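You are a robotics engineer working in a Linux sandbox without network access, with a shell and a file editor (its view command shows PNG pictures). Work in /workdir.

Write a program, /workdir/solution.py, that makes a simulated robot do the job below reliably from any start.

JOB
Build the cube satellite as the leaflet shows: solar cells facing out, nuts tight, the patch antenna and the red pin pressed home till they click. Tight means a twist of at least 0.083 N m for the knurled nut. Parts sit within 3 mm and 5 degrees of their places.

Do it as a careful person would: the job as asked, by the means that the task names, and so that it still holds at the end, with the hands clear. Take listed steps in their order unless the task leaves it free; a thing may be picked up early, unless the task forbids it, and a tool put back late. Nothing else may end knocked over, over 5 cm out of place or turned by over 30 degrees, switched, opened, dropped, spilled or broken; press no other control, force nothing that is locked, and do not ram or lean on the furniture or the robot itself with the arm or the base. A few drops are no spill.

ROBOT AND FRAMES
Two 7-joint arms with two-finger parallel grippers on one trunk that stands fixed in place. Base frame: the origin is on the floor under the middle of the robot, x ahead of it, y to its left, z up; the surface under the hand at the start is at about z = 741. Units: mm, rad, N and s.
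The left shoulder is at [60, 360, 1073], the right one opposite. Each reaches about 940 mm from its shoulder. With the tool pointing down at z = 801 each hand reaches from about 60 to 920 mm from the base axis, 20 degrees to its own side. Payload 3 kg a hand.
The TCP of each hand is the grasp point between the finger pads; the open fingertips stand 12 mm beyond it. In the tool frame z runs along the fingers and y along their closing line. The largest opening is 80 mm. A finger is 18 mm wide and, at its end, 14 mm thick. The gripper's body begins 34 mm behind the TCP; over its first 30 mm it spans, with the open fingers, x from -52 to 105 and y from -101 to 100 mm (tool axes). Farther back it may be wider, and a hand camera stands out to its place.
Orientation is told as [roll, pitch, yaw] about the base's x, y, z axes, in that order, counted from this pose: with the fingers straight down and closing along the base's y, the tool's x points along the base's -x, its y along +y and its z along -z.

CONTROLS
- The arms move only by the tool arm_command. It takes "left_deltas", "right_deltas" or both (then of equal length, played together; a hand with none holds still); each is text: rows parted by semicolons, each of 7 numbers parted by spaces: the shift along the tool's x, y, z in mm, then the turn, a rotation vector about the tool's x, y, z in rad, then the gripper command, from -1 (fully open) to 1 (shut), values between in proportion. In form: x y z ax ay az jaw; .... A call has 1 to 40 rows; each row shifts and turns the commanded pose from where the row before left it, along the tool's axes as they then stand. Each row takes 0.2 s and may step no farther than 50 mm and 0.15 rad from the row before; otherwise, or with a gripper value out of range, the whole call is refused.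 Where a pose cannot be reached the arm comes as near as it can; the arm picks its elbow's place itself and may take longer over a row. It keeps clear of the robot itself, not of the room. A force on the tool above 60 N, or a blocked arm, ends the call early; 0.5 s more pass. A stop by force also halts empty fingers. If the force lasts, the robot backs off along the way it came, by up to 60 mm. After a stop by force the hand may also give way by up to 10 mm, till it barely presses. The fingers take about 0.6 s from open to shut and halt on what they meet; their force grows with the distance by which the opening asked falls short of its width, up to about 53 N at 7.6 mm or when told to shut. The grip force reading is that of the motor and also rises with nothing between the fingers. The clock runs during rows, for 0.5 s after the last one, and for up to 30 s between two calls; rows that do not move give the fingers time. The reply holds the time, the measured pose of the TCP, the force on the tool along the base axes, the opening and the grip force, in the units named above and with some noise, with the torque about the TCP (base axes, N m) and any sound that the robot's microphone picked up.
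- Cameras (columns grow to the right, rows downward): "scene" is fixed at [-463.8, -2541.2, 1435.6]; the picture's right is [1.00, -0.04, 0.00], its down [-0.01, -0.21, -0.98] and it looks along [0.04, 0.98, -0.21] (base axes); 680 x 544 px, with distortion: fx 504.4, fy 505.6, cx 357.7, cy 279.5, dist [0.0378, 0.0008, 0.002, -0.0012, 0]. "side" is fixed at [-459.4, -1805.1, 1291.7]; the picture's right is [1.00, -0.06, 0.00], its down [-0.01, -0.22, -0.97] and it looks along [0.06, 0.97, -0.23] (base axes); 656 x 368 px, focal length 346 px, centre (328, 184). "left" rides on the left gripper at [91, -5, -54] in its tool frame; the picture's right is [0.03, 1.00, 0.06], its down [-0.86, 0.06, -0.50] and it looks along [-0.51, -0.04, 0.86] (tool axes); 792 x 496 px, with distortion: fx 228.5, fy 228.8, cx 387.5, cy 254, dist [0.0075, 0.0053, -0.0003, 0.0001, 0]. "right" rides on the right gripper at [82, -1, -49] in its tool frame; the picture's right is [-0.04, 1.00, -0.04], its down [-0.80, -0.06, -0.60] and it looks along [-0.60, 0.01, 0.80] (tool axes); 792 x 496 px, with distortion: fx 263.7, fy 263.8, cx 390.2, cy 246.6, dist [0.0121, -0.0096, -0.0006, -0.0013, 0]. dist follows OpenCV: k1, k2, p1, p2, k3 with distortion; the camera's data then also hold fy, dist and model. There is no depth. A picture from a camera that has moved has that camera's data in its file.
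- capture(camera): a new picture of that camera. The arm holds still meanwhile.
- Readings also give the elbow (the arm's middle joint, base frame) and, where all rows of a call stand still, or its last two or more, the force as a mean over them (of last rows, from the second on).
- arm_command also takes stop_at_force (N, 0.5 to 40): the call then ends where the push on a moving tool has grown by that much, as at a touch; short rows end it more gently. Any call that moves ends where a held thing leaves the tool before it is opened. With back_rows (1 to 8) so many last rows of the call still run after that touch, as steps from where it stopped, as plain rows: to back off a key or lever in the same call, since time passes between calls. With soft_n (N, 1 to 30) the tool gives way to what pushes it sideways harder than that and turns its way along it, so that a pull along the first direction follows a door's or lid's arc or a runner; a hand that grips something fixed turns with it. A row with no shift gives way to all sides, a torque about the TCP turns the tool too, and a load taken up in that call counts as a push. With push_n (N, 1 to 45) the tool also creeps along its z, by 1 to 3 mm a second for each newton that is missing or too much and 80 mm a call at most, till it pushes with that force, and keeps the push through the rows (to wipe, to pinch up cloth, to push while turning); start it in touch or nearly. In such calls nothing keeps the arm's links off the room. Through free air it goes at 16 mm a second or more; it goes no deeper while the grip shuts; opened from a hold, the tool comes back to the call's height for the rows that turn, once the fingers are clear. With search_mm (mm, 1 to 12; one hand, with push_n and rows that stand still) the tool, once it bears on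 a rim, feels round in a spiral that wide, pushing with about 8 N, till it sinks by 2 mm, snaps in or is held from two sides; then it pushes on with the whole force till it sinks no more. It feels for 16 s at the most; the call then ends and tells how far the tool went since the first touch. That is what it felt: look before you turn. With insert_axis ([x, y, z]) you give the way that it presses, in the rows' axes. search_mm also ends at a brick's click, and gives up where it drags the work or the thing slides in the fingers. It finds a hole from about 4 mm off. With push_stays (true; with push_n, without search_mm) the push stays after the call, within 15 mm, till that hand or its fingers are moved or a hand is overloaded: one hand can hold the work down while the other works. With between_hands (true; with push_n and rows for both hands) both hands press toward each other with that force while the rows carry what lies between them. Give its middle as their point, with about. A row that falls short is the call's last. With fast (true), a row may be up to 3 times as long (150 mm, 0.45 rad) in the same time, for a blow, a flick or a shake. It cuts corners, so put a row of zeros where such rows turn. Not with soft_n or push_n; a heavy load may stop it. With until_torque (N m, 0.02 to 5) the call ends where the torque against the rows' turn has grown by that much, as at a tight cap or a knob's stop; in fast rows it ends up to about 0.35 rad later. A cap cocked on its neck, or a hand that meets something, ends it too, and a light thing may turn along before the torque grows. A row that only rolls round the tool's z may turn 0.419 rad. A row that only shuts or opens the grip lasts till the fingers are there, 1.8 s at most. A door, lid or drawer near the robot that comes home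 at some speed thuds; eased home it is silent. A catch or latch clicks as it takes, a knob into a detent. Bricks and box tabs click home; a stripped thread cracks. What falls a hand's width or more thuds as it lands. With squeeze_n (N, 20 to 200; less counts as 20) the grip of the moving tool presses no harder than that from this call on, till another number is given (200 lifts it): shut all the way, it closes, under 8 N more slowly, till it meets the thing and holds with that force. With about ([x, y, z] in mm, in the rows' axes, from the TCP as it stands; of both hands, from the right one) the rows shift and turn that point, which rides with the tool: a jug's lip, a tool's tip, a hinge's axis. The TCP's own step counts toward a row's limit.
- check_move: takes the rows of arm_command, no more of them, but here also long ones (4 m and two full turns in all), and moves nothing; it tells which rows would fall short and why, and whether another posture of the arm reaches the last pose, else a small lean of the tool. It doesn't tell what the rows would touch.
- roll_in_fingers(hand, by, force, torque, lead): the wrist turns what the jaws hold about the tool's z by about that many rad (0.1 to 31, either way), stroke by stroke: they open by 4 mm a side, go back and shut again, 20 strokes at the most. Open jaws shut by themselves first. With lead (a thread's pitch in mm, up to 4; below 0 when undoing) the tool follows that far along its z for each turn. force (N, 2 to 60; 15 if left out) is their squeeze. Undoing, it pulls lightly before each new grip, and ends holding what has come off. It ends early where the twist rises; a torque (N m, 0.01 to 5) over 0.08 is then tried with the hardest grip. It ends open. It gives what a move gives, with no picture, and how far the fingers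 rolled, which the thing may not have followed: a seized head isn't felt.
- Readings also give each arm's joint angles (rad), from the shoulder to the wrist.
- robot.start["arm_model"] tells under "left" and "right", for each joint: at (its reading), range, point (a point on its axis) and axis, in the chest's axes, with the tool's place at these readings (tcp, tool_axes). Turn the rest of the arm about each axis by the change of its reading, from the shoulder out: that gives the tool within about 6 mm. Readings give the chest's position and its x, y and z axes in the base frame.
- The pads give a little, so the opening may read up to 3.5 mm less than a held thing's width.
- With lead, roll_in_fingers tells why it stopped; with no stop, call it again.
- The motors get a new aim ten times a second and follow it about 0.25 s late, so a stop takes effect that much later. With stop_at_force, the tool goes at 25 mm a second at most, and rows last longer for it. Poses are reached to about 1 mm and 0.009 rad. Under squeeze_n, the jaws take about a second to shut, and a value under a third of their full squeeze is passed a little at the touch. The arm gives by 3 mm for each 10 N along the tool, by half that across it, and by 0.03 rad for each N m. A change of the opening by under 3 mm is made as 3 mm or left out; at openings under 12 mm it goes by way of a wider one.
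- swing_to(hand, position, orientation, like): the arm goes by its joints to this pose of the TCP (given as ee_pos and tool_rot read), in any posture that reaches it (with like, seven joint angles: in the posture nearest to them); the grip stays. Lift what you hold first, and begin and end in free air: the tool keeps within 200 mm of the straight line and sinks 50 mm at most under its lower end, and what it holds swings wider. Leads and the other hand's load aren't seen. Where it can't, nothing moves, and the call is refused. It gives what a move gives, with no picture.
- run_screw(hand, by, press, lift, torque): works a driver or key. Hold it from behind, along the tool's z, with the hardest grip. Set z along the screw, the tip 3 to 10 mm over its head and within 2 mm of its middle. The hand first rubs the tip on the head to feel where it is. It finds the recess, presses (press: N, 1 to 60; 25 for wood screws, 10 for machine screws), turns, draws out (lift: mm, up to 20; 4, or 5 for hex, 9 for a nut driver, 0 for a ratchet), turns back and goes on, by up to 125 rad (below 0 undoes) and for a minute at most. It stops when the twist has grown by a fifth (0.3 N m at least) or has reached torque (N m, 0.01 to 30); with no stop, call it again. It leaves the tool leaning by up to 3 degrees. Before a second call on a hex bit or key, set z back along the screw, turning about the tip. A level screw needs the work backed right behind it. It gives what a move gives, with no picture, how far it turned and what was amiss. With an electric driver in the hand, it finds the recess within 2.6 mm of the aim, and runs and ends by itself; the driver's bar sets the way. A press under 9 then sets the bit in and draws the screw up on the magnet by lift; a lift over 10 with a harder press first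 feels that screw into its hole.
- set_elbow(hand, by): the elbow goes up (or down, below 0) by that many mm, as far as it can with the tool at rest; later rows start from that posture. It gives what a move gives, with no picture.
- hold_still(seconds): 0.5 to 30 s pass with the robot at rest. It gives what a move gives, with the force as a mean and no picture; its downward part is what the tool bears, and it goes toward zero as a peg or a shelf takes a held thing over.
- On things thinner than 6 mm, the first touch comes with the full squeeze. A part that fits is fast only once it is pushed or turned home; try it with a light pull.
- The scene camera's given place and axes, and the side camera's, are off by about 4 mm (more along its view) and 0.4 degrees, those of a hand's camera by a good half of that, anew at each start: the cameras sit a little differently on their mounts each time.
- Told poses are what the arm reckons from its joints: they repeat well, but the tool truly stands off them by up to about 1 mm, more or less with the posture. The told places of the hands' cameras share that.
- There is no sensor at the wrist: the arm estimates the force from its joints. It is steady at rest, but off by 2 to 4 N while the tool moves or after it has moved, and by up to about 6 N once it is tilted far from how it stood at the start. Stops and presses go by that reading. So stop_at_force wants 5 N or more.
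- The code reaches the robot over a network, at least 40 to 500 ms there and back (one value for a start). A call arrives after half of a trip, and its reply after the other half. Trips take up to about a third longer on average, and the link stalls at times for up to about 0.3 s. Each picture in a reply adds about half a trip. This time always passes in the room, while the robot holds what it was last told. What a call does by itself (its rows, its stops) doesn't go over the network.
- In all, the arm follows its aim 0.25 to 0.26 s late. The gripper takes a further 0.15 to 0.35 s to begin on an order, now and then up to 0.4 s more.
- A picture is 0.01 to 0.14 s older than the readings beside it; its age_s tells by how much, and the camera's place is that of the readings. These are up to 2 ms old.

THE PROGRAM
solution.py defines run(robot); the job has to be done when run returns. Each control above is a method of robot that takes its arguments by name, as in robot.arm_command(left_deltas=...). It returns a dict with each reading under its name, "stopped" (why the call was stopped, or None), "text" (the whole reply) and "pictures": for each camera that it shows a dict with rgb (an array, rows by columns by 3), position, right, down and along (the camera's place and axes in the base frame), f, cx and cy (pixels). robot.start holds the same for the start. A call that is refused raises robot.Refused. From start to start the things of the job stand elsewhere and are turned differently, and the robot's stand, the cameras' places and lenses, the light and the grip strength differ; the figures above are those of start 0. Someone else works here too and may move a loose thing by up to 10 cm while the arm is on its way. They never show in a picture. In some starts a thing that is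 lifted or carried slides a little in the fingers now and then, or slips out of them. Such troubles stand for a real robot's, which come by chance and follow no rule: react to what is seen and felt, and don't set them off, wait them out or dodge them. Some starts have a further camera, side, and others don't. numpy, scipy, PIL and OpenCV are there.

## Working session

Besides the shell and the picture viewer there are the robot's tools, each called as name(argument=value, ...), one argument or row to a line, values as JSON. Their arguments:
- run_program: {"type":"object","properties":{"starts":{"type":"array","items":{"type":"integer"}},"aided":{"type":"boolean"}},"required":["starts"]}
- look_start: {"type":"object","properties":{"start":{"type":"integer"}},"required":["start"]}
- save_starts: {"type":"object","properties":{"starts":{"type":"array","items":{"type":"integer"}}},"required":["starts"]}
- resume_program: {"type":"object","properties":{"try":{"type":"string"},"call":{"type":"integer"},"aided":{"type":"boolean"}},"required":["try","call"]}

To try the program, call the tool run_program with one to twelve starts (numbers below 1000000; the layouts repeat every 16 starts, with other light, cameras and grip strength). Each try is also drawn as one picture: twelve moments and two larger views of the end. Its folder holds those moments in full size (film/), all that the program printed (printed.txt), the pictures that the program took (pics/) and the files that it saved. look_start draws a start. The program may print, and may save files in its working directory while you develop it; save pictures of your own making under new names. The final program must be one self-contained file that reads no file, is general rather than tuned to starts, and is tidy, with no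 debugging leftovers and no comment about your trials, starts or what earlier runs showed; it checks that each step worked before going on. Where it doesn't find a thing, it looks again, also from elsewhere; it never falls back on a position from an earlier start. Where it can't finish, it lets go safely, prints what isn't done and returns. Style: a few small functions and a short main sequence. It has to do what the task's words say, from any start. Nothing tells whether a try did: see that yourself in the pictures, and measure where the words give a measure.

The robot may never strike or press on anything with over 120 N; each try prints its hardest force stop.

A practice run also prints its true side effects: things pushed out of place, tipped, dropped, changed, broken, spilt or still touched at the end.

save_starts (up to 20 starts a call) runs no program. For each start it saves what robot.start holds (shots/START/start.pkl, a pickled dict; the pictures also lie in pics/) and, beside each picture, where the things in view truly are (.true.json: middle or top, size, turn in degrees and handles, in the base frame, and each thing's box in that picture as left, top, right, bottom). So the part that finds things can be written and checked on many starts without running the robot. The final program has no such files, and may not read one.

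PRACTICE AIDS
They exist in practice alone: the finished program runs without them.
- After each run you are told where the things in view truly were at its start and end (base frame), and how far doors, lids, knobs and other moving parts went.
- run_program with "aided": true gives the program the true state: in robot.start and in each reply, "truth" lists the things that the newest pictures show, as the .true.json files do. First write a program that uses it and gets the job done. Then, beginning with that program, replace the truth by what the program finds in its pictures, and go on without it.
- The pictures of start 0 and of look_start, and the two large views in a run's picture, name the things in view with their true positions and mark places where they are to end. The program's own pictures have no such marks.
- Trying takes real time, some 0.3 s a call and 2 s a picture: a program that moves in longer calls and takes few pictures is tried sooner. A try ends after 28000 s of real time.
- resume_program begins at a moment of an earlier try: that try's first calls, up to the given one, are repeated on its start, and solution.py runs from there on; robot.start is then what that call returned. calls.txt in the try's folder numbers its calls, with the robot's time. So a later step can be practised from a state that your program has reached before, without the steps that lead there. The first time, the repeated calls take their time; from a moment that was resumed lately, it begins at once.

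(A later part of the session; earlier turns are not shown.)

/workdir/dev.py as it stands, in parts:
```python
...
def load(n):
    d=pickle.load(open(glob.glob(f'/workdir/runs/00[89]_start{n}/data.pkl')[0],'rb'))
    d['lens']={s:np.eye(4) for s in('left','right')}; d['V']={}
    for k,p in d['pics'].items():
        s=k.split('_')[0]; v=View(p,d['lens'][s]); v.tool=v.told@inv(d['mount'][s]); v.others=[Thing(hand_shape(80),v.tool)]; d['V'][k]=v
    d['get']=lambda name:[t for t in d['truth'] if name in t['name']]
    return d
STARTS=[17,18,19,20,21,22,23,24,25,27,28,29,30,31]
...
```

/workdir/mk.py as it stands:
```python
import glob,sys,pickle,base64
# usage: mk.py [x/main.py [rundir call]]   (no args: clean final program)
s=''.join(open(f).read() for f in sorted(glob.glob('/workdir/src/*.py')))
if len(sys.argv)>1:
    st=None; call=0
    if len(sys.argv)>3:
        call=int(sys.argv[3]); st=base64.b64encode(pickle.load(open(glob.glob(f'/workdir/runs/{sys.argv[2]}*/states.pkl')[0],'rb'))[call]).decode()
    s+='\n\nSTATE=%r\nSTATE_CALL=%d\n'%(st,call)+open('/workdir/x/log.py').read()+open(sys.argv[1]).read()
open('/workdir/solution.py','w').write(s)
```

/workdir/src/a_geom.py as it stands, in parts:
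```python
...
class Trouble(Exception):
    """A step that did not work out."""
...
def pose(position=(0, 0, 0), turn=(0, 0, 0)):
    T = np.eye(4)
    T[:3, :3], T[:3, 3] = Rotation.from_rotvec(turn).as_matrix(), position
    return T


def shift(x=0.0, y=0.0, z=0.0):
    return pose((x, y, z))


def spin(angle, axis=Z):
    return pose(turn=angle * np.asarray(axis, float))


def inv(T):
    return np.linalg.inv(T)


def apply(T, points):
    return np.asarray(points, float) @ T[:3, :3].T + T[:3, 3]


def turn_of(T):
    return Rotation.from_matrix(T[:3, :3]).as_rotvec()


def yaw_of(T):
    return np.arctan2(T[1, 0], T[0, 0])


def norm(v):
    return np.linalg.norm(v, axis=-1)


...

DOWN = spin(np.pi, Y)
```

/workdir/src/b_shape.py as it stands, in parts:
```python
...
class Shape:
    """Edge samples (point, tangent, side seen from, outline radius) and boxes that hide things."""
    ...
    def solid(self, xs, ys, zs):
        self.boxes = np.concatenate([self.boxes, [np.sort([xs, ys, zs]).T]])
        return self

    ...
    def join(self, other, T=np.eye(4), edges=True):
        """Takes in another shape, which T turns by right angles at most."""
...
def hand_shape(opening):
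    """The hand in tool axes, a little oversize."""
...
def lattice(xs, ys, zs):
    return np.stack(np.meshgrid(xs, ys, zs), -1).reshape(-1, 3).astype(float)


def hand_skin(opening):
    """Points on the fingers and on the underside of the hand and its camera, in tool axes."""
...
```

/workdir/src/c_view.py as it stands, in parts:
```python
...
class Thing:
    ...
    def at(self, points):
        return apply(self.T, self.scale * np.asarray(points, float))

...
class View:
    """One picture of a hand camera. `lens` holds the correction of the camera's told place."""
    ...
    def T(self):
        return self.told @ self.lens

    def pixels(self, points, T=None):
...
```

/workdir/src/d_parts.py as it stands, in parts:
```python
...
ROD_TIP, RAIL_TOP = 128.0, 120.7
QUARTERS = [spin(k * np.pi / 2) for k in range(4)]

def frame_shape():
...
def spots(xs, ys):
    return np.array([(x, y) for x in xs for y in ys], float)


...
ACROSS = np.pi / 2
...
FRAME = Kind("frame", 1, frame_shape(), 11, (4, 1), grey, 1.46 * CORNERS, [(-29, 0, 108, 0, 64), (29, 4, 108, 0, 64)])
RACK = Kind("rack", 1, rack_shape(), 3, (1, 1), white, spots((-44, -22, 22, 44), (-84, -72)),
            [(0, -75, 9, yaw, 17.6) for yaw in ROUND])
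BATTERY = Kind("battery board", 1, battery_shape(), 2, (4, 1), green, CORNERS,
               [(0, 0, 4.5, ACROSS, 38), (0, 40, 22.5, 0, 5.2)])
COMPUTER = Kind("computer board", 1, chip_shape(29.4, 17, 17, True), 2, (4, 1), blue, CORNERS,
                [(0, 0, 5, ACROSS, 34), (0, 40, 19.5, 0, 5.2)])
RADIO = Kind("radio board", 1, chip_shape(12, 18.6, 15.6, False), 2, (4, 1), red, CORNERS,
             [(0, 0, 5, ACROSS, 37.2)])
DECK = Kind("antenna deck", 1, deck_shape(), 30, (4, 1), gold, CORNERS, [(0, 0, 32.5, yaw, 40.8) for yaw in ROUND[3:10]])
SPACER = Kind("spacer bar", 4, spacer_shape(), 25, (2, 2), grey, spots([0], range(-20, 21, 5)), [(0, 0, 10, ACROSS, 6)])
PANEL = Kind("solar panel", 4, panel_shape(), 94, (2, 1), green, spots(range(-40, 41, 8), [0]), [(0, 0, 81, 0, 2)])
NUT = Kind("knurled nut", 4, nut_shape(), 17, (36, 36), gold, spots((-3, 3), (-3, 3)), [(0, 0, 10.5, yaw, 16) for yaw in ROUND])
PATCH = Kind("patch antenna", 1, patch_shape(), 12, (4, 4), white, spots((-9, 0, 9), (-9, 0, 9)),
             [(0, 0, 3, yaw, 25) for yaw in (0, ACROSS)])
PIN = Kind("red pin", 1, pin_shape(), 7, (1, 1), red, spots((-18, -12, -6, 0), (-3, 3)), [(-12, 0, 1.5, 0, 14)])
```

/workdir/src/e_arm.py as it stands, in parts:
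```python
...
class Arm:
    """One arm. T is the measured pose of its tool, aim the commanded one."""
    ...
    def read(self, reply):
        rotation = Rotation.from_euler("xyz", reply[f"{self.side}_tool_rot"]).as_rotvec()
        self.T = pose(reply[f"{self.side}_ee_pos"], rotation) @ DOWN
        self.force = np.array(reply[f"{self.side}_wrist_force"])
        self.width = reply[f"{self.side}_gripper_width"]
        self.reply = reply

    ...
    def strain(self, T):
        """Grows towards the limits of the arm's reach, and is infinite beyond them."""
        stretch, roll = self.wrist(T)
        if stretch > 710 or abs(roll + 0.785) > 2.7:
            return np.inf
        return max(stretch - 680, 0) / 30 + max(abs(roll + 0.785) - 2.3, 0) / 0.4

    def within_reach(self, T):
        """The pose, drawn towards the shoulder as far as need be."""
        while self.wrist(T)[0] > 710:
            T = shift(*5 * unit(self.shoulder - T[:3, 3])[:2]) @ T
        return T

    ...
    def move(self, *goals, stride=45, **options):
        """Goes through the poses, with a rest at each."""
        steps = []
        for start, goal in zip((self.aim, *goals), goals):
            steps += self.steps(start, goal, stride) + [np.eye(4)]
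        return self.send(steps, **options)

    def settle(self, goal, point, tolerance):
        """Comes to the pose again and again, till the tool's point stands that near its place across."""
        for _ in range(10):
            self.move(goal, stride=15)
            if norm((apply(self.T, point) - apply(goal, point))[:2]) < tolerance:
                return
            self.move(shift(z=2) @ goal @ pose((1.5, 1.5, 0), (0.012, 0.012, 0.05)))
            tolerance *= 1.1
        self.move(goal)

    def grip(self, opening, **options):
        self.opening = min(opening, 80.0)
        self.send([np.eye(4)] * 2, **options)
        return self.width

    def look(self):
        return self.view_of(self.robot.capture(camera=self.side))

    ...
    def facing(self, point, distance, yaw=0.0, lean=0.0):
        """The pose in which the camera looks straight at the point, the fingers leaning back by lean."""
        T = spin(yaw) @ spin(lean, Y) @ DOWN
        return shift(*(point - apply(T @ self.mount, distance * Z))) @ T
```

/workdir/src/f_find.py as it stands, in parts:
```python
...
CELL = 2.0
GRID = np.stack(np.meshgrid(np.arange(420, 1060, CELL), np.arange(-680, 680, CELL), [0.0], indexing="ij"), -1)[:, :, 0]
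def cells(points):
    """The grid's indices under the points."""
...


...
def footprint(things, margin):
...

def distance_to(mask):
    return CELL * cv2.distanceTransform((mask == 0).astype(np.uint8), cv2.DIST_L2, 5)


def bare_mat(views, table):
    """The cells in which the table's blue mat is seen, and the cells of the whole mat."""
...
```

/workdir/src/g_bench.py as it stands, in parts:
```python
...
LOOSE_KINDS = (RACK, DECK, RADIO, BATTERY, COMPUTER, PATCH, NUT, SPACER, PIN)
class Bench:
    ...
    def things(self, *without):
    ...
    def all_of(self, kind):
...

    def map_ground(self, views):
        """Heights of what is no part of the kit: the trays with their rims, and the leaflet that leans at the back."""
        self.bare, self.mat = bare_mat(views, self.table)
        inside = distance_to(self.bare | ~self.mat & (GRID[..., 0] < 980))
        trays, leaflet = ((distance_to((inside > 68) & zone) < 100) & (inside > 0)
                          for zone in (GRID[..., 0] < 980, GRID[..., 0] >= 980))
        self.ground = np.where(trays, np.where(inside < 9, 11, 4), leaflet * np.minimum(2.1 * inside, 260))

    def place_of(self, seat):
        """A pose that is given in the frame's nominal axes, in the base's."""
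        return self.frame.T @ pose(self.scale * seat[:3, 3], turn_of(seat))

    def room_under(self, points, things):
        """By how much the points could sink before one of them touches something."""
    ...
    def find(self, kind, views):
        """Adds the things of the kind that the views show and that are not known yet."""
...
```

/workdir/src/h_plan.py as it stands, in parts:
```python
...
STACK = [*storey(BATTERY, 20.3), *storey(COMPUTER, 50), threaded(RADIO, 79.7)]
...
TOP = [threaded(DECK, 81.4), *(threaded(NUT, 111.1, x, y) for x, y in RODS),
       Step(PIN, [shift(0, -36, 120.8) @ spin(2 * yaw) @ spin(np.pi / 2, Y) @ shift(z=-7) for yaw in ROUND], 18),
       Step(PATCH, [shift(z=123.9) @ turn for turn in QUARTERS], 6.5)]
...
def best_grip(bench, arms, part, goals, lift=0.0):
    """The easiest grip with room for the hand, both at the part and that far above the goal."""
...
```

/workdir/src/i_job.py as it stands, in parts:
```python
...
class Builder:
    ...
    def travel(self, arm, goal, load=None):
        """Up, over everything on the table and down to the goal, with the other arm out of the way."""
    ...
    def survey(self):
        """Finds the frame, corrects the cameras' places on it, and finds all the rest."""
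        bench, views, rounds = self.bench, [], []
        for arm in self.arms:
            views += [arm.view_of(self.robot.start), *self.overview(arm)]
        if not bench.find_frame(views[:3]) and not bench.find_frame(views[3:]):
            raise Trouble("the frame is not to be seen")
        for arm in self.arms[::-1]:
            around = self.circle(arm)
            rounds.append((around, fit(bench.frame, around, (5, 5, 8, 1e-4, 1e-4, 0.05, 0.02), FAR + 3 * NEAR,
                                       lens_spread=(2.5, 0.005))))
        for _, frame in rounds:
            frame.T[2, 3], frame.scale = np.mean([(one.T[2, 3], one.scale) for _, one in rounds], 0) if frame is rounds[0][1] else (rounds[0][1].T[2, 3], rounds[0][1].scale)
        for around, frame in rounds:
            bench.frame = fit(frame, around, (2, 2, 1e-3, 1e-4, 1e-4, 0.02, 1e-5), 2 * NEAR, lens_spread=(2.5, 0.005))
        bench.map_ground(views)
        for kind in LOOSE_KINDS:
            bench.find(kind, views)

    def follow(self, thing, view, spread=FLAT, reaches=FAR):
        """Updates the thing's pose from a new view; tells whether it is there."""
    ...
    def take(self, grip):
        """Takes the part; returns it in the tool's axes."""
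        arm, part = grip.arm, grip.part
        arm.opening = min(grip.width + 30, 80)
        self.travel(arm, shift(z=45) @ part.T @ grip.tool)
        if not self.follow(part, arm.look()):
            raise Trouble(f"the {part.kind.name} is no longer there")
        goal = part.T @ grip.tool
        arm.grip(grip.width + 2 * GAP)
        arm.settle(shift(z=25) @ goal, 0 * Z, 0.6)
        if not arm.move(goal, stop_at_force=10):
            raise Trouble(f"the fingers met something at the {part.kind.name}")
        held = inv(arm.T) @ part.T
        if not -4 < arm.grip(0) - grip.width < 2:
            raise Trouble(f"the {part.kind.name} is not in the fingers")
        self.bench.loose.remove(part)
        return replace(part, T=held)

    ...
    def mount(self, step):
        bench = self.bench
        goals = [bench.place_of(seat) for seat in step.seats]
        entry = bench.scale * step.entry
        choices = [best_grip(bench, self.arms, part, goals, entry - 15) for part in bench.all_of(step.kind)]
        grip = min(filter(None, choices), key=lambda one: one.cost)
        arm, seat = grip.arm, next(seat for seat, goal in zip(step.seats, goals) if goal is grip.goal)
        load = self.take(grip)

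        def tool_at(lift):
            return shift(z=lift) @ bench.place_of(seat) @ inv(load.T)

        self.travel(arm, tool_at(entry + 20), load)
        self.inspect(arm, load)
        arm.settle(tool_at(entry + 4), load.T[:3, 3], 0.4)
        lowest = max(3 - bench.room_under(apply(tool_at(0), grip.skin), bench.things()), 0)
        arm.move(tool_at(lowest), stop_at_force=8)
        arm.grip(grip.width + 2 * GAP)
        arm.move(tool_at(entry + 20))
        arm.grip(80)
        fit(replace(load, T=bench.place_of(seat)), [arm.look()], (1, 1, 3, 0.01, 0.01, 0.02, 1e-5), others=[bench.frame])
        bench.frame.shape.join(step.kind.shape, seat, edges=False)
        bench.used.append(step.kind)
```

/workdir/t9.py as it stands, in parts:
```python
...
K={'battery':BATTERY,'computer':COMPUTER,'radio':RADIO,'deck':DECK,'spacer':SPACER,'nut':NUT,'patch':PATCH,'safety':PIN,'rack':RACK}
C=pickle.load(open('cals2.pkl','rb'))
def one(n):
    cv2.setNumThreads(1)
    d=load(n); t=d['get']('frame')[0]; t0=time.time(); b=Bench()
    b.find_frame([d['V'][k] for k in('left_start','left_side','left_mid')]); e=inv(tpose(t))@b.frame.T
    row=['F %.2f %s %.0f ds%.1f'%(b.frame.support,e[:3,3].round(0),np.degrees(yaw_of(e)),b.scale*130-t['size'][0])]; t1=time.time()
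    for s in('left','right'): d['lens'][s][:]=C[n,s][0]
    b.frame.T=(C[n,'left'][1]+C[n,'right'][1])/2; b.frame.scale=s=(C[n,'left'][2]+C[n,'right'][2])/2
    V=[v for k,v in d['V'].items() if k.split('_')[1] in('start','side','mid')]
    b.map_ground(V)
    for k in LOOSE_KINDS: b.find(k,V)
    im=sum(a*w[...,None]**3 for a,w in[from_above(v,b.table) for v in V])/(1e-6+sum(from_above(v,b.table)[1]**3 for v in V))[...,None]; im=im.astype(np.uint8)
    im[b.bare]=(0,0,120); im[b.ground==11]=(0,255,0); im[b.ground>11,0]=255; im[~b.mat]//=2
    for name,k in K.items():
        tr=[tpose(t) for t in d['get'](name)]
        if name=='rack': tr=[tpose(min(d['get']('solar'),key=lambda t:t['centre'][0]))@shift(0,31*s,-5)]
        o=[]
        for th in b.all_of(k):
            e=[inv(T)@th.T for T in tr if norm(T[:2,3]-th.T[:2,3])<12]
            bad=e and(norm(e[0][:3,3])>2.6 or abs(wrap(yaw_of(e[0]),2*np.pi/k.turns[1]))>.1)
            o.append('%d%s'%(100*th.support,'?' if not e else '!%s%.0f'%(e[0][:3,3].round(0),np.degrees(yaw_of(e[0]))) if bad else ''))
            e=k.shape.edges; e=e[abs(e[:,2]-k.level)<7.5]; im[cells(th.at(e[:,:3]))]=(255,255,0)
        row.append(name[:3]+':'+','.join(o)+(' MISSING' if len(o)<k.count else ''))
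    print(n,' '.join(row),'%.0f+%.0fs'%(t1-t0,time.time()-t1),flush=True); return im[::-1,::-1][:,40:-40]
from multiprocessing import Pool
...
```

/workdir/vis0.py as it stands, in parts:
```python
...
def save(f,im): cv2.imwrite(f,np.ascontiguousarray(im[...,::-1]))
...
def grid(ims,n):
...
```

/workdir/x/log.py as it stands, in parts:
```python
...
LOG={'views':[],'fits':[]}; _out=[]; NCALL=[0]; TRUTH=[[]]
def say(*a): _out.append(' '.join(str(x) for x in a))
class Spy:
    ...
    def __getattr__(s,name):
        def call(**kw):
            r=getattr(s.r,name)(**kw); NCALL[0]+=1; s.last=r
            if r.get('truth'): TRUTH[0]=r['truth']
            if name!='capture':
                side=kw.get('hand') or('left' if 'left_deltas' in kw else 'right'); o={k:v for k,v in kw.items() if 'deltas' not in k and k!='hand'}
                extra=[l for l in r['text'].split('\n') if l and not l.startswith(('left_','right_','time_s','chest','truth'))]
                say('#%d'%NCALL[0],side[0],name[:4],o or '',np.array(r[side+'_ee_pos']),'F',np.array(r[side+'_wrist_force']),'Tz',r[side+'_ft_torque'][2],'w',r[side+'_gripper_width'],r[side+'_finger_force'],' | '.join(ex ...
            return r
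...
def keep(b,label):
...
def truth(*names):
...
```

View /workdir/v/t.png

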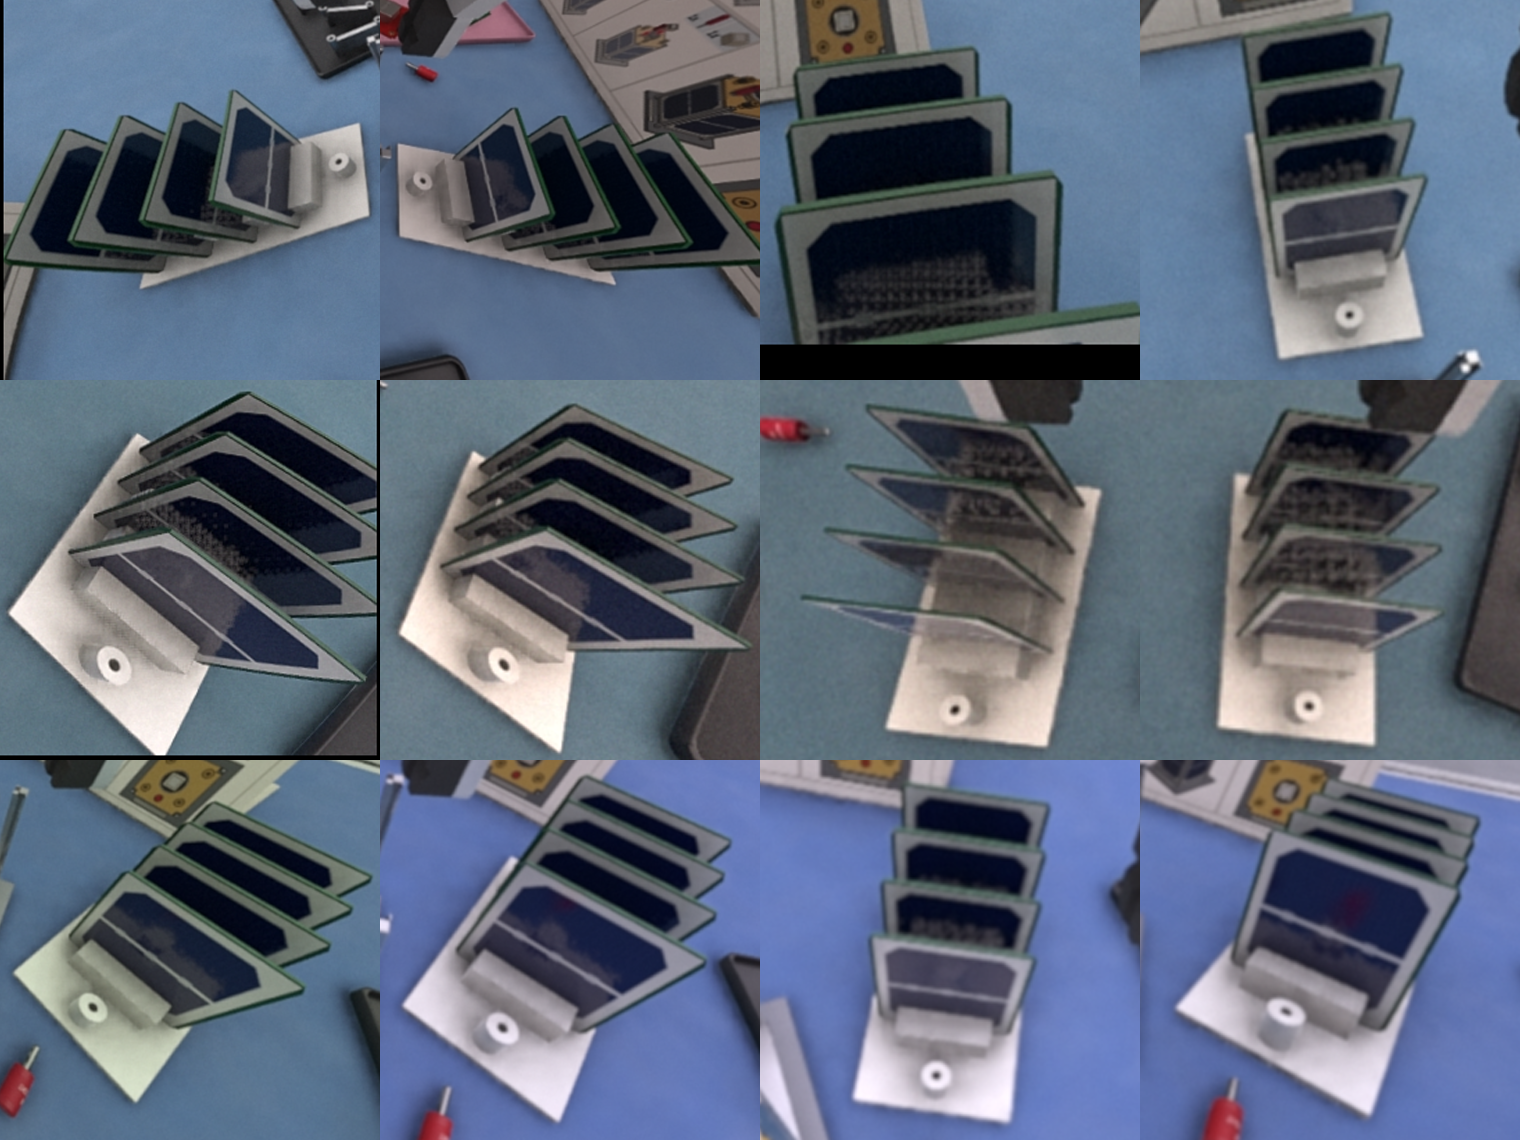

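```bash
cd /workdir && python3 - <<'E'
import re
def sub(f,a,b):
    s=open(f).read(); assert a in s,(f,a); open(f,'w').write(s.replace(a,b))
sub('src/a_geom.py',"Rotation.from_rotvec(turn).as_matrix(), position","cv2.Rodrigues(np.array(turn, float))[0], position")
sub('src/a_geom.py',"DOWN = spin(np.pi, Y)",'''def between(start, goal, number):
    way, turn = (goal - start)[:3, 3], turn_of(goal @ inv(start))
    return np.array([pose(start[:3, 3] + t * way, t * turn) @ shift(*-start[:3, 3]) @ start
                     for t in np.linspace(0, 1, number)])


DOWN = spin(np.pi, Y)''')
sub('src/f_find.py',"return CELL * cv2.distanceTransform((mask == 0).astype(np.uint8), cv2.DIST_L2, 5)","return CELL * cv2.distanceTransform((mask == 0).astype(np.uint8), cv2.DIST_L2, 5).clip(0, 1e3)")
s=open('src/g_bench.py').read()
a=s.index('    def map_ground'); b=s.index('    def place_of')
s=s[:a]+'''    def map_trays(self):
        """The wide things that hide the mat are the trays: notes the height of their floors and rims."""
        standing = footprint([thing for thing in self.things() if thing.T[2, 3] < self.table + 2], 4)
        inside = distance_to(self.bare | standing | ~self.mat)
        trays = (distance_to(inside > 68) < 100) & (inside > 0)
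        self.ground = trays * np.where(inside < 9, 11, 4)

'''+s[b:]
open('src/g_bench.py','w').write(s)
E
cat > ed.py <<'E'
def sub(f,a,b,n=1):
    f=f if '/' in f else [x for x in __import__('glob').glob('/workdir/src/'+f+'*')][0]
    s=open(f).read(); assert s.count(a)>=1,(f,a); assert n!=1 or s.count(a)==1,('multi',f,a); open(f,'w').write(s.replace(a,b))
def cut(f,a,b,new=''):
    f=f if '/' in f else [x for x in __import__('glob').glob('/workdir/src/'+f+'*')][0]
    s=open(f).read(); i=s.index(a); j=s.index(b,i+1) if b else len(s); open(f,'w').write(s[:i]+new+s[j:])
E
cat >> dev.py <<'E'
KINDS={k.name:k for k in(FRAME,PANEL,*LOOSE_KINDS)}
def pack(t): return dict(kind=t.kind.name if t.kind else None,T=t.T.copy(),scale=t.scale,support=t.support,shape=None if t.kind and t.shape is t.kind.shape else(t.shape.edges,t.shape.boxes))
def unpack(d):
    k=KINDS.get(d['kind']); s=Shape()
    if d['shape'] is None: s=k.shape
    else: s.edges,s.boxes=d['shape']
    return Thing(s,d['T'].copy(),d['scale'],k,d['support'])
def fake_arms():
    out=[]
    for side,sg in(('left',1),('right',-1)):
        a=Arm.__new__(Arm); a.side,a.sign,a.shoulder=side,sg,np.array([60,360.*sg,1073]); out.append(a)
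    return out
def cached_bench(n):
    s=pickle.load(open('/workdir/benches.pkl','rb'))[n]; B=Bench(); B.bare,B.mat=s['bare'],s['mat']; B.frame=unpack(s['frame']); B.frame.shape=frame_shape(); B.loose=[unpack(t) for t in s['loose']]; B.map_trays(); return B
def runlog(prefix):
    L=pickle.load(open(glob.glob(f'/workdir/runs/{prefix}*/log.pkl')[0],'rb')); cache={}
    def view(i):
        if i not in cache:
            d=L['views'][i]; p=dict(d['pic']); p['rgb']=cv2.imdecode(p['rgb'],1)[...,::-1]; v=View(p,d['lens']); v.tool=d['tool']; v.others=[Thing(hand_shape(d['width']),v.tool)]; v.id=i; v.truth=d['truth']; v.side=d['side']; v.call=d['call']; cache[i]=v
        return cache[i]
    L['view']=view; return L
def crop(v,point,r,size=380):
    c=v.pixels(np.array([point],float))[0]; h=r*v.focal[0]/norm(v.T[:3,3]-point); z=size/2/h
    return cv2.warpAffine(np.ascontiguousarray(v.rgb),np.array([[-z,0,(c[0]+h)*z],[0,-z,(c[1]+h)*z]]),(size,size),flags=cv2.INTER_CUBIC)
E
cat > u2.py <<'E'
from dev import *
import zlib
C=pickle.load(open('cals2.pkl','rb'))
def one(n):
    cv2.setNumThreads(1)
    d=load(n); b=Bench()
    for s in('left','right'): d['lens'][s][:]=C[n,s][0]
    b.frame=Thing(frame_shape(),C[n,'left'][1],(C[n,'left'][2]+C[n,'right'][2])/2,FRAME)
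    V=[v for k,v in d['V'].items() if k.split('_')[1] in('start','side','mid')]
    b.bare,b.mat=bare_mat(V,b.table)
    for k in LOOSE_KINDS: b.find(k,V)
    return n,dict(bare=b.bare,mat=b.mat,frame=pack(b.frame),loose=[pack(t) for t in b.loose])
from multiprocessing import Pool
R=dict(Pool(2).map(one,STARTS,1))
s=pickle.loads(zlib.decompress(pickle.load(open('runs/010_start0/states.pkl','rb'))[31])); R[0]=dict(bare=s['rest']['bare'],mat=s['rest']['mat'],frame=s['frame'],loose=s['loose'])
pickle.dump(R,open('benches.pkl','wb')); print({n:len(r['loose']) for n,r in R.items()})
E
export OMP_NUM_THREADS=1; time python3 u2.py; grep -n "#2[0-9][0-9]" runs/010_start0/log.txt | sed -n 8,36p | cut -c1-120
```

```text
{17: 15, 18: 15, 19: 15, 20: 15, 21: 15, 22: 15, 23: 15, 24: 15, 25: 15, 27: 15, 28: 15, 29: 15, 30: 15, 31: 15, 0: 15}
259:#207 r arm_  [ 729.8 -331.1  793.5] F [ 1.5 -1.5 -1.8] Tz -0.1 w 14.1 0.0 right joints allow a turn about the tool's
260:#208 r arm_  [ 731.8 -332.4  791.4] F [ 0.6 -1.7  0.3] Tz -0.06 w 14.1 0.0 right joints allow a turn about the tool'
261:#209 r arm_  [ 730.3 -330.9  792.9] F [ 1.7 -2.1 -0.2] Tz -0.03 w 14.1 0.1 right joints allow a turn about the tool'
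262:#210 r arm_  [ 731.8 -332.1  791.4] F [ 3.  -1.6  1.4] Tz -0.1 w 14.1 0.1 right joints allow a turn about the tool's
263:#211 r arm_  [ 730.  -330.6  793.5] F [ 3.  -1.7  0.6] Tz -0.11 w 14.1 0.1 right joints allow a turn about the tool'
264:#212 r arm_  [ 731.7 -332.1  791.2] F [ 0.  -0.6 -0.8] Tz -0.06 w 14.1 0.1 right joints allow a turn about the tool'
265:#213 r arm_  [ 730.  -330.6  793.5] F [ 1.2 -1.9 -1.1] Tz -0.1 w 14.1 0.1 right joints allow a turn about the tool's
266:#214 r arm_  [ 732.  -332.2  791.3] F [-0.1 -1.  -0.3] Tz -0.03 w 14.1 0.1 right joints allow a turn about the tool'
267:#215 r arm_  [ 730.2 -330.6  793.5] F [ 0.9 -1.  -1.7] Tz -0.1 w 14.1 0.2 right joints allow a turn about the tool's
268:#216 r arm_  [ 732.  -332.4  791.1] F [ 0.6 -2.1  0.2] Tz 0.07 w 14.1 0.0 right joints allow a turn about the tool's
269:#217 r arm_  [ 730.2 -330.9  793.4] F [ 1.2 -1.4  0.4] Tz 0.01 w 14.1 0.0 right joints allow a turn about the tool's
270:#218 r arm_  [ 731.8 -332.4  791. ] F [-1.  -1.1  1.6] Tz -0.03 w 14.1 0.0 right joints allow a turn about the tool'
271:#219 r arm_  [ 730.1 -331.2  793.6] F [-0.5 -0.8 -1.5] Tz -0.03 w 14.1 0.0 right joints allow a turn about the tool'
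272:#220 r arm_  [ 731.8 -331.8  791.5] F [ 0.9 -1.5  1.3] Tz -0.02 w 14.1 0.0 right joints allow a turn about the tool'
273:#221 r arm_ {'stop_at_force': 10} [ 732.  -332.6  766.1] F [ 1.4 -1.3  0.8] Tz 0.02 w 14.1 0.1 right joints allow a 
274:#222 r arm_  [ 732.  -332.5  766.2] F [ 1.1 -1.1  0.7] Tz 0.02 w 5.0 53.0 right joints allow a turn about the tool's
275:#223 r arm_  [ 648.3 -148.7  906.9] F [1.  0.  2.5] Tz -0.17 w 5.0 52.7 right joints allow a turn about the tool's z
276:#224 view 29 right
280:#225 r arm_  [ 650.1 -147.5  890.1] F [ 1.5 -2.   1.6] Tz 0.04 w 5.0 53.3 right joints allow a turn about the tool's
281:#226 r arm_  [ 648.3 -145.6  892.2] F [ 0.8 -0.8  0.8] Tz -0.02 w 5.0 53.0 right joints allow a turn about the tool'
282:#227 r arm_  [ 649.6 -146.9  890.9] F [ 0.6 -1.7 -0.1] Tz -0.02 w 5.0 52.7 right joints allow a turn about the tool'
283:#228 r arm_  [ 648.  -145.5  892.6] F [ 0.8 -1.4 -1.9] Tz -0.11 w 5.0 52.9 right joints allow a turn about the tool'
284:#229 r arm_  [ 649.5 -147.4  891.3] F [ 0.5 -2.2  1. ] Tz -0.02 w 5.0 52.6 right joints allow a turn about the tool'
285:#230 r arm_  [ 647.7 -145.5  892.9] F [-0.2 -2.2 -1. ] Tz -0.09 w 5.0 53.3 right joints allow a turn about the tool'
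286:#231 r arm_  [ 649.5 -147.1  890.3] F [-0.3 -2.3  1. ] Tz -0.03 w 5.0 53.8 right joints allow a turn about the tool'
287:#232 r arm_  [ 648.2 -145.5  893. ] F [ 0.6 -2.3 -1.4] Tz -0.02 w 5.0 52.9 right joints allow a turn about the tool'
288:#233 r arm_  [ 649.6 -146.9  890.4] F [ 0.7 -0.4  1. ] Tz -0.13 w 5.0 53.2 right joints allow a turn about the tool'
289:#234 r arm_  [ 648.1 -145.7  892.7] F [ 0.4 -2.  -1.8] Tz -0.04 w 5.0 53.0 right joints allow a turn about the tool'
290:#235 r arm_  [ 649.6 -147.4  890.3] F [-0.2 -0.8  0.1] Tz -0.02 w 5.0 52.5 right joints allow a turn about the tool'
real	1m59.248s
user	3m48.874s
sys	0m5.454s
```

```bash
cd /workdir && python3 - <<'E'
from ed import *
sub('d_','[(0, 0, 10, ACROSS, 6)])','\n              [(0, 0, 10, ACROSS, 6), (3, 0, 10, 0, 70), (-3, 0, 10, 0, 70)])')
sub('d_','spots([0], range(-20, 21, 5)), \n','spots([0], range(-20, 21, 5)),\n')
sub('d_','QUARTERS = [','SLOTS = [shift(0, y, 5) for y in (-31, 4, 39, 73)]\nQUARTERS = [')
sub('d_','[(0, -75, 9, yaw, 17.6)','[(0, -75, 11, yaw, 17.6)')
open('src/h_plan.py','a').write('''

def poses_on_mat(bench, thing, turns, pitch):
    """Poses of the thing all over the mat, turned from its own by these angles."""
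    places = GRID[::pitch, ::pitch][bench.mat[::pitch, ::pitch]] + bench.table * Z
    poses = np.tile([spin(yaw_of(thing.T) + turn) for turn in np.radians(turns)], (len(places), 1, 1, 1))
    poses[..., :3, 3] = places[:, None]
    return poses.reshape(-1, 4, 4)


def soles(thing, poses):
    """For each of the poses, points that cover the thing's underside."""
    corners = thing.scale * thing.shape.corners
    sole = lattice(*np.linspace(corners.min(0), corners.max(0), 11).T[:2], [0])
    return sole @ poses[:, :3, :3].transpose(0, 2, 1) + poses[:, None, :3, 3]


def effort(thing, poses):
    return norm(soles(thing, poses) - soles(thing, thing.T[None])).mean(1)


def shoulder_distances(arms, poses):
    return np.array([norm(poses[:, :2, 3] - arm.shoulder[:2]) for arm in arms])


def rack_lanes(bench, arms, rack):
    """Poses to which the rack can be drawn so that its panels are in reach, each with the cells that this needs free."""
    free = distance_to((bench.ground > 0) | ~bench.mat) + 10 * footprint([rack], 2)
    poses = poses_on_mat(bench, rack, range(-60, 61, 12), 7)
    poses = np.concatenate([[rack.T], poses])
    for slot in SLOTS:
        poses = poses[shoulder_distances(arms, poses @ shift(*rack.scale * slot[:3, 3])).min(0) < 785]
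    lanes, hand = [], Shape().solid((-92, 92), (-135, -75), (0, 1))
    for T in poses[effort(rack, poses).argsort()]:
        way = between(rack.T, T, 16)
        if free[cells(soles(rack, way))].min() > 6 and all(effort(replace(rack, T=T), old[None]) > 25 for old, _ in lanes):
            moved = [replace(rack, T=T, shape=shape) for T in way for shape in (rack.shape, hand)]
            lanes.append((T, footprint(moved if (T != rack.T).any() else [rack], 0)))
            if len(lanes) == 60:
                break
    return lanes


def arrangement(bench, arms):
    """A stand for the frame that both arms reach, a pose for the rack, and the cells that have to be free for both."""
    frame, (rack,) = bench.frame, bench.all_of(RACK)
    stands = np.concatenate([[frame.T], poses_on_mat(bench, frame, range(-45, 45, 15), 5)])
    stands = stands[shoulder_distances(arms, stands).max(0) < 780]
    under = cells(soles(frame, stands))
    parts = distance_to(footprint(bench.things(frame, rack), 0))
    base = (np.maximum(shoulder_distances(arms, stands).max(0) - 725, 0) ** 2 / 100 + 0.01 * effort(frame, stands)
            + 4 * (effort(frame, stands) > 0) + 0.05 * np.maximum(90 - parts[under].min(1), 0))
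    plans = []
    for T, lane in rack_lanes(bench, arms, rack):
        room = distance_to(lane | (bench.ground > 0) | ~bench.mat)[under].min(1)
        cost = base + 150 / (room + 0.1) + 0.03 * effort(rack, T[None]) + 8 * (np.minimum(parts[under].min(1), parts[lane].min()) < 10)
        plans.append((cost.min(), stands[cost.argmin()], T, lane))
    if not plans or min(plan[0] for plan in plans) > 1000:
        raise Trouble("there is no room for the frame and the rack within reach")
    return min(plans, key=lambda plan: plan[0])
''')
E
cat > u3.py <<'E'
from dev import *
import time
A=fake_arms(); ims=[]
def outl(im,t,c):
    cs=cells(t.at(t.shape.corners)); cv2.polylines(im,[cv2.convexHull(np.int32(cs).T[:,::-1].copy())],True,c)
for n in [0]+STARTS:
    B=cached_bench(n); t0=time.time(); cost,F,R,lane=arrangement(B,A); t1=time.time(); rack=B.all_of(RACK)[0]
    im=np.zeros(B.mat.shape+(3,),np.uint8); im[B.mat]=(0,0,90); im[lane]=(60,60,130); im[B.ground>0]=(70,70,70)
    for t in B.things(): outl(im,t,(255,255,0))
    outl(im,replace(B.frame,T=F),(0,255,0)); outl(im,replace(rack,T=R),(255,0,0))
    def d(g): return '--' if g is None else '%s%.1f'%(g.arm.side[0],g.cost)
    B.loose+=[Thing(PANEL.shape,rack.T@shift(*B.scale*s[:3,3]),B.scale,PANEL) for s in SLOTS]
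    row=['F',d(best_grip(B,A,B.frame,[F]))]; B.frame.T=F; row+=['R',d(best_grip(B,A,rack,[R]))]
    for st in STACK+TOP[:1]+TOP[-2:]:
        goals=[B.place_of(s) for s in st.seats]; gs=[g for g in [best_grip(B,A,p,goals,max(B.scale*st.entry-15,0)) for p in B.all_of(st.kind)] if g]
        g=min(gs,key=lambda g:g.cost) if gs else None; row+=[st.kind.name[:3],d(g)]
        if g: B.loose.remove(g.part)
    print(n,'%.0f'%cost,shoulder_distances(A,F[None]).T[0].round(),' '.join(row),'%.0f+%.0fs'%(t1-t0,time.time()-t1),flush=True)
    ims.append(im[::-1,::-1][20:-20,180:-180])
save('v/t.png',grid(ims,5))
E
export OMP_NUM_THREADS=1; time python3 u3.py
```

```text
Traceback (most recent call last):
  File "/workdir/u3.py", line 7, in <module>
    B=cached_bench(n); t0=time.time(); cost,F,R,lane=arrangement(B,A); t1=time.time(); rack=B.all_of(RACK)[0]
                                                     ~~~~~~~~~~~^^^^^
  File "/workdir/src/h_plan.py", line 126, in arrangement
    raise Trouble("there is no room for the frame and the rack within reach")
dev.Trouble: there is no room for the frame and the rack within reach

real	0m3.147s
user	0m2.888s
sys	0m0.191s
```

View /workdir/v/t.png

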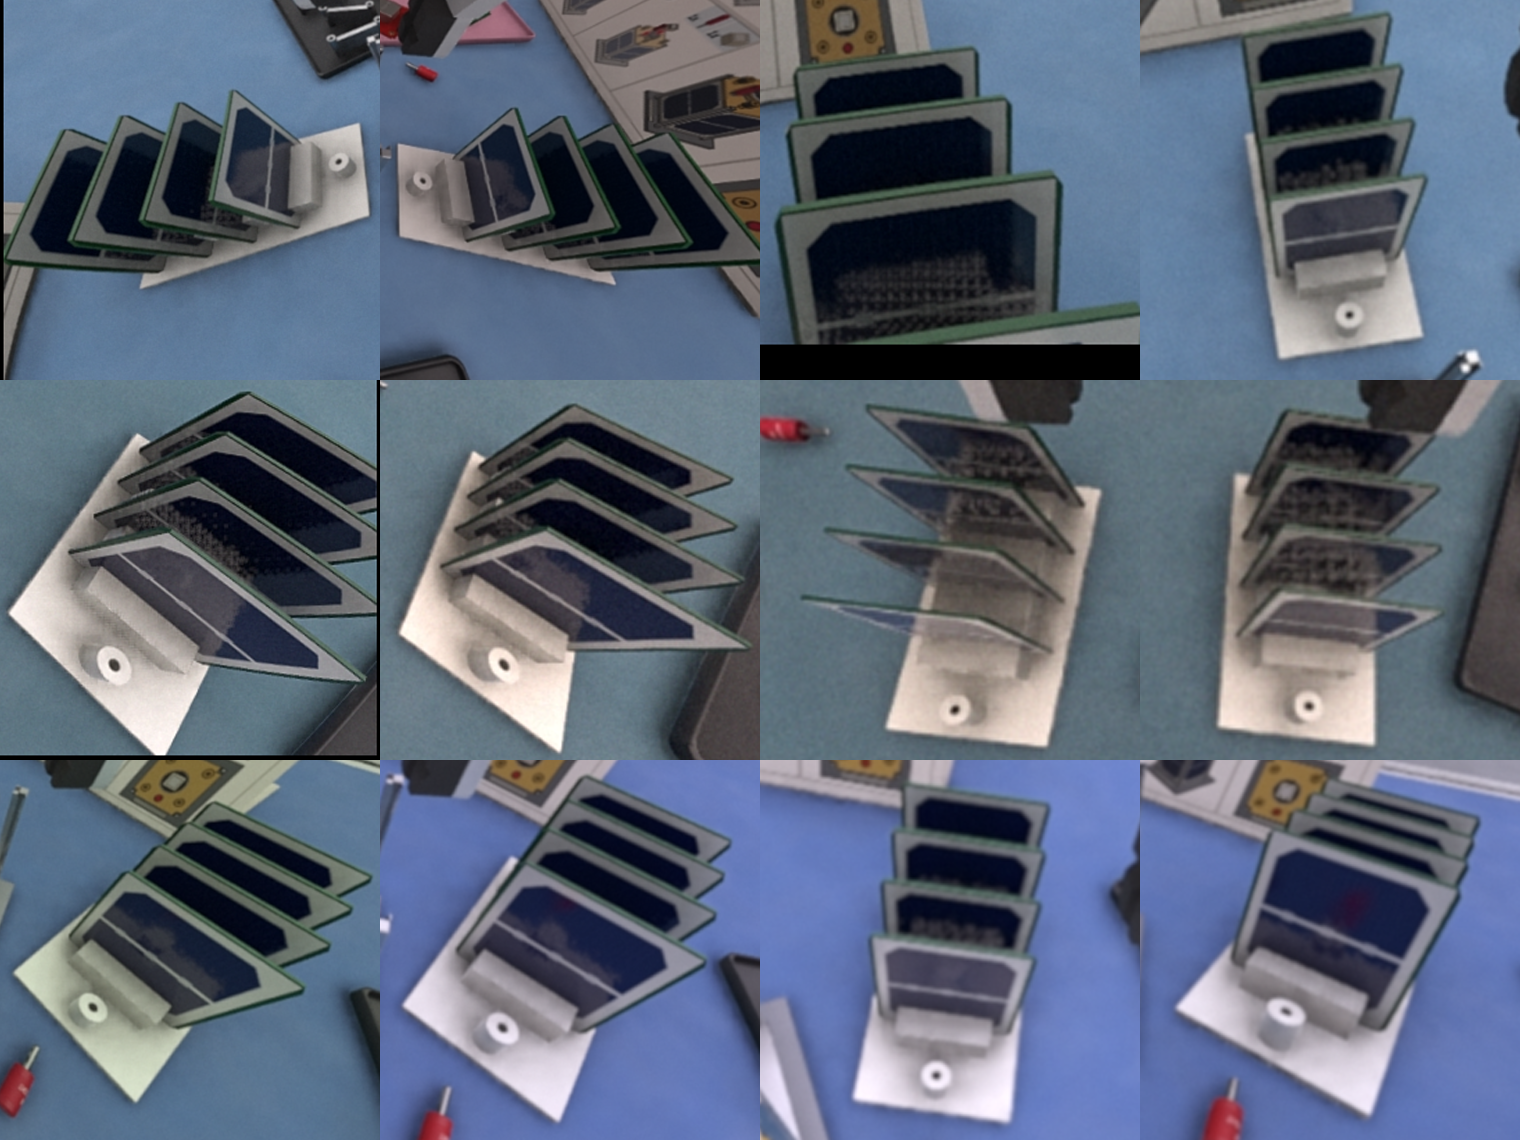

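```bash
cd /workdir && python3 - <<'E'
from ed import *
sub('h_',' or min(plan[0] for plan in plans) > 1000','')
E
export OMP_NUM_THREADS=1; rm v/t.png; time python3 u3.py
```

```text
0 1506 [726. 631.] F r3.4 R -- bat l6.9 spa r0.6 spa r0.6 com l0.5 spa r0.6 spa r0.6 rad l0.6 ant l0.7 red r11.9 pat -- 3+1s
17 35 [708. 644.] F l3.5 R -- bat l4.6 spa r0.6 spa r0.6 com l0.6 spa r0.6 spa r0.7 rad l0.6 ant l0.5 red l11.9 pat r0.5 2+1s
18 11 [707. 727.] F l6.2 R r8.1 bat l8.5 spa r0.7 spa r0.7 com l7.3 spa r0.7 spa r1.0 rad l0.6 ant l0.6 red -- pat r0.5 3+1s
19 36 [637. 761.] F l3.8 R r8.1 bat r0.6 spa l0.5 spa l0.6 com r0.7 spa l0.6 spa l0.7 rad r0.5 ant r0.5 red l11.8 pat l0.6 2+0s
20 21 [617. 725.] F l3.5 R -- bat l0.6 spa r0.6 spa r0.6 com l1.0 spa r1.2 spa r2.9 rad l0.5 ant l0.5 red r11.8 pat r0.6 2+1s
21 27 [626. 732.] F l3.5 R r8.1 bat l0.7 spa r0.6 spa r0.6 com l0.5 spa r0.7 spa r0.7 rad l0.5 ant l0.6 red r23.9 pat r0.5 2+1s
22 7 [712. 722.] F l3.5 R r8.1 bat l4.7 spa r0.6 spa r0.7 com l9.7 spa r0.7 spa r0.9 rad l0.6 ant l0.6 red -- pat r0.5 2+0s
23 31 [672. 693.] F r3.4 R -- bat l0.5 spa r0.6 spa r0.6 com l1.1 spa r0.6 spa r0.6 rad l0.6 ant l0.6 red -- pat r0.5 2+0s
24 25 [675. 727.] F l4.2 R r8.2 bat l0.6 spa r0.7 spa r0.7 com l0.5 spa r0.6 spa r0.7 rad l0.5 ant l0.7 red -- pat r6.3 2+1s
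25 11 [680. 721.] F r3.5 R r8.1 bat l1.1 spa r0.9 spa r1.0 com l0.6 spa r2.9 spa r3.5 rad l0.6 ant l1.5 red -- pat r4.1 2+0s
27 9 [657. 730.] F l3.5 R r8.1 bat l0.5 spa r1.4 spa r1.7 com l0.9 spa r2.8 spa r3.0 rad l1.5 ant l1.3 red -- pat -- 2+0s
28 22 [600. 730.] F l3.5 R r8.1 bat l0.6 spa r0.8 spa r1.5 com l0.5 spa r2.9 spa r3.2 rad l0.5 ant l0.6 red r11.8 pat -- 2+0s
29 19 [703. 713.] F r3.5 R r8.1 bat l3.0 spa r1.0 spa r1.2 com l0.6 spa r1.2 spa r1.2 rad l0.6 ant l2.6 red -- pat -- 2+0s
30 23 [724. 694.] F -- R -- bat l0.7 spa r0.6 spa r0.6 com l0.5 spa r0.6 spa r0.6 rad l0.6 ant l0.7 red -- pat r0.5 3+1s
31 27 [671. 732.] F r3.4 R r8.1 bat r2.1 spa l0.6 spa l0.8 com r1.0 spa l3.0 spa l5.3 rad r0.6 ant r0.5 red -- pat -- 2+1s
real	0m43.286s
user	0m41.970s
sys	0m1.089s
```

View /workdir/v/t.png

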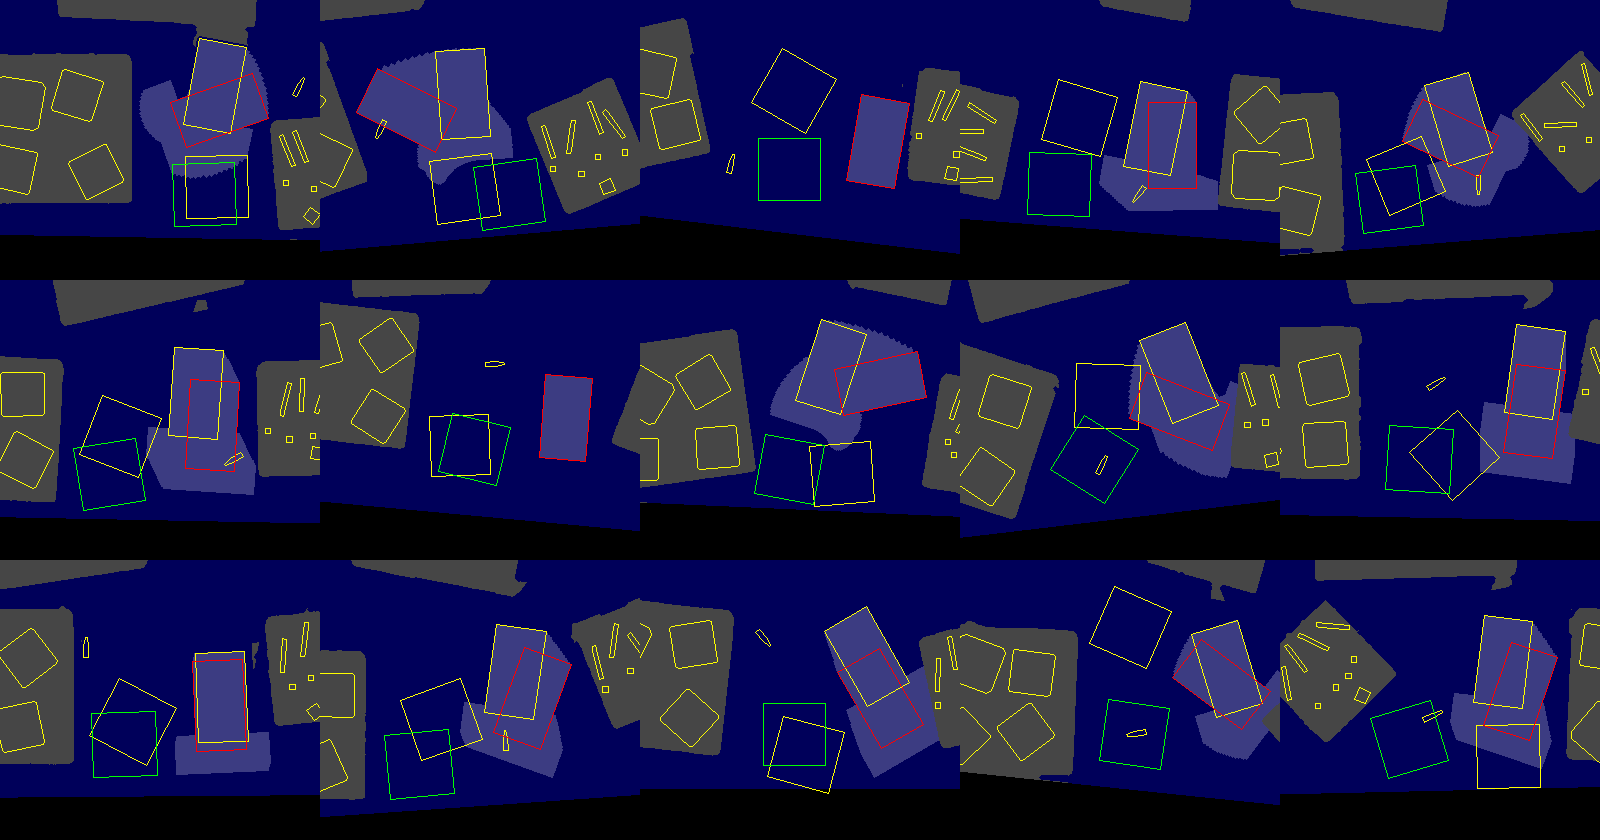

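```bash
cd /workdir
python3 - <<'E'
from ed import *
cut('e_','    def settle','    def grip')
sub('i_','arm.settle(shift(z=25) @ goal, 0 * Z, 0.6)','arm.move(shift(z=25) @ goal)')
sub('i_','arm.settle(tool_at(entry + 4), load.T[:3, 3], 0.4)','arm.move(tool_at(entry + 4))')
sub('i_','        bench.map_ground(views)\n','        bench.bare, bench.mat = bare_mat(views, bench.table)\n')
sub('i_','            bench.find(kind, views)\n','            bench.find(kind, views)\n        bench.map_trays()\n')
sub('x/log.py',"'chest','truth'))","'chest','truth','left joints allow','right joints allow'))")
E
cat > x/m2.py <<'E'
def main(b):
    b.survey(); B=b.bench; say('table',B.table,'size',B.scale*130,[a.lens[:3,3] for a in b.arms]); keep(b,'survey')
    LOG['sets']=[]; skin=hand_skin(80)
    for k in (BATTERY,COMPUTER,RADIO,DECK,PIN,RACK,SPACER,NUT,PATCH):
        t=B.all_of(k)[0]; c=t.at(Z*(50 if k is RACK else k.level*.6)); arm=min(b.arms,key=lambda a:norm(a.shoulder-c)); ahead=np.arctan2(*(c-arm.shoulder)[1::-1]); ids=[]
        for yaw,lean in (0,.4),(-1.3,0),(0,-.35),(1.3,0),(-2.6*arm.sign,0):
            T=arm.within_reach(arm.facing(c,120,ahead+yaw,lean))
            T=arm.within_reach(shift(z=max(0,25-B.room_under(apply(T,skin*[1.2,1.15,1]),B.things())))@T)
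            if not np.isfinite(arm.strain(T)) or B.room_under(apply(T,skin*[1.1,1.1,1]),B.things())<15: continue
            b.travel(arm,T); ids.append(arm.look().id)
        LOG['sets'].append((pack(t),ids))
    keep(b,'looked')
    if B.frame.T[0,3]>680:
      for i,step in enumerate(STACK):
        b.mount(step); truth(step.kind.name,'frame'); keep(b,'stack%d'%i)
E
python3 mk.py x/m2.py
```

```text
(no output)
```

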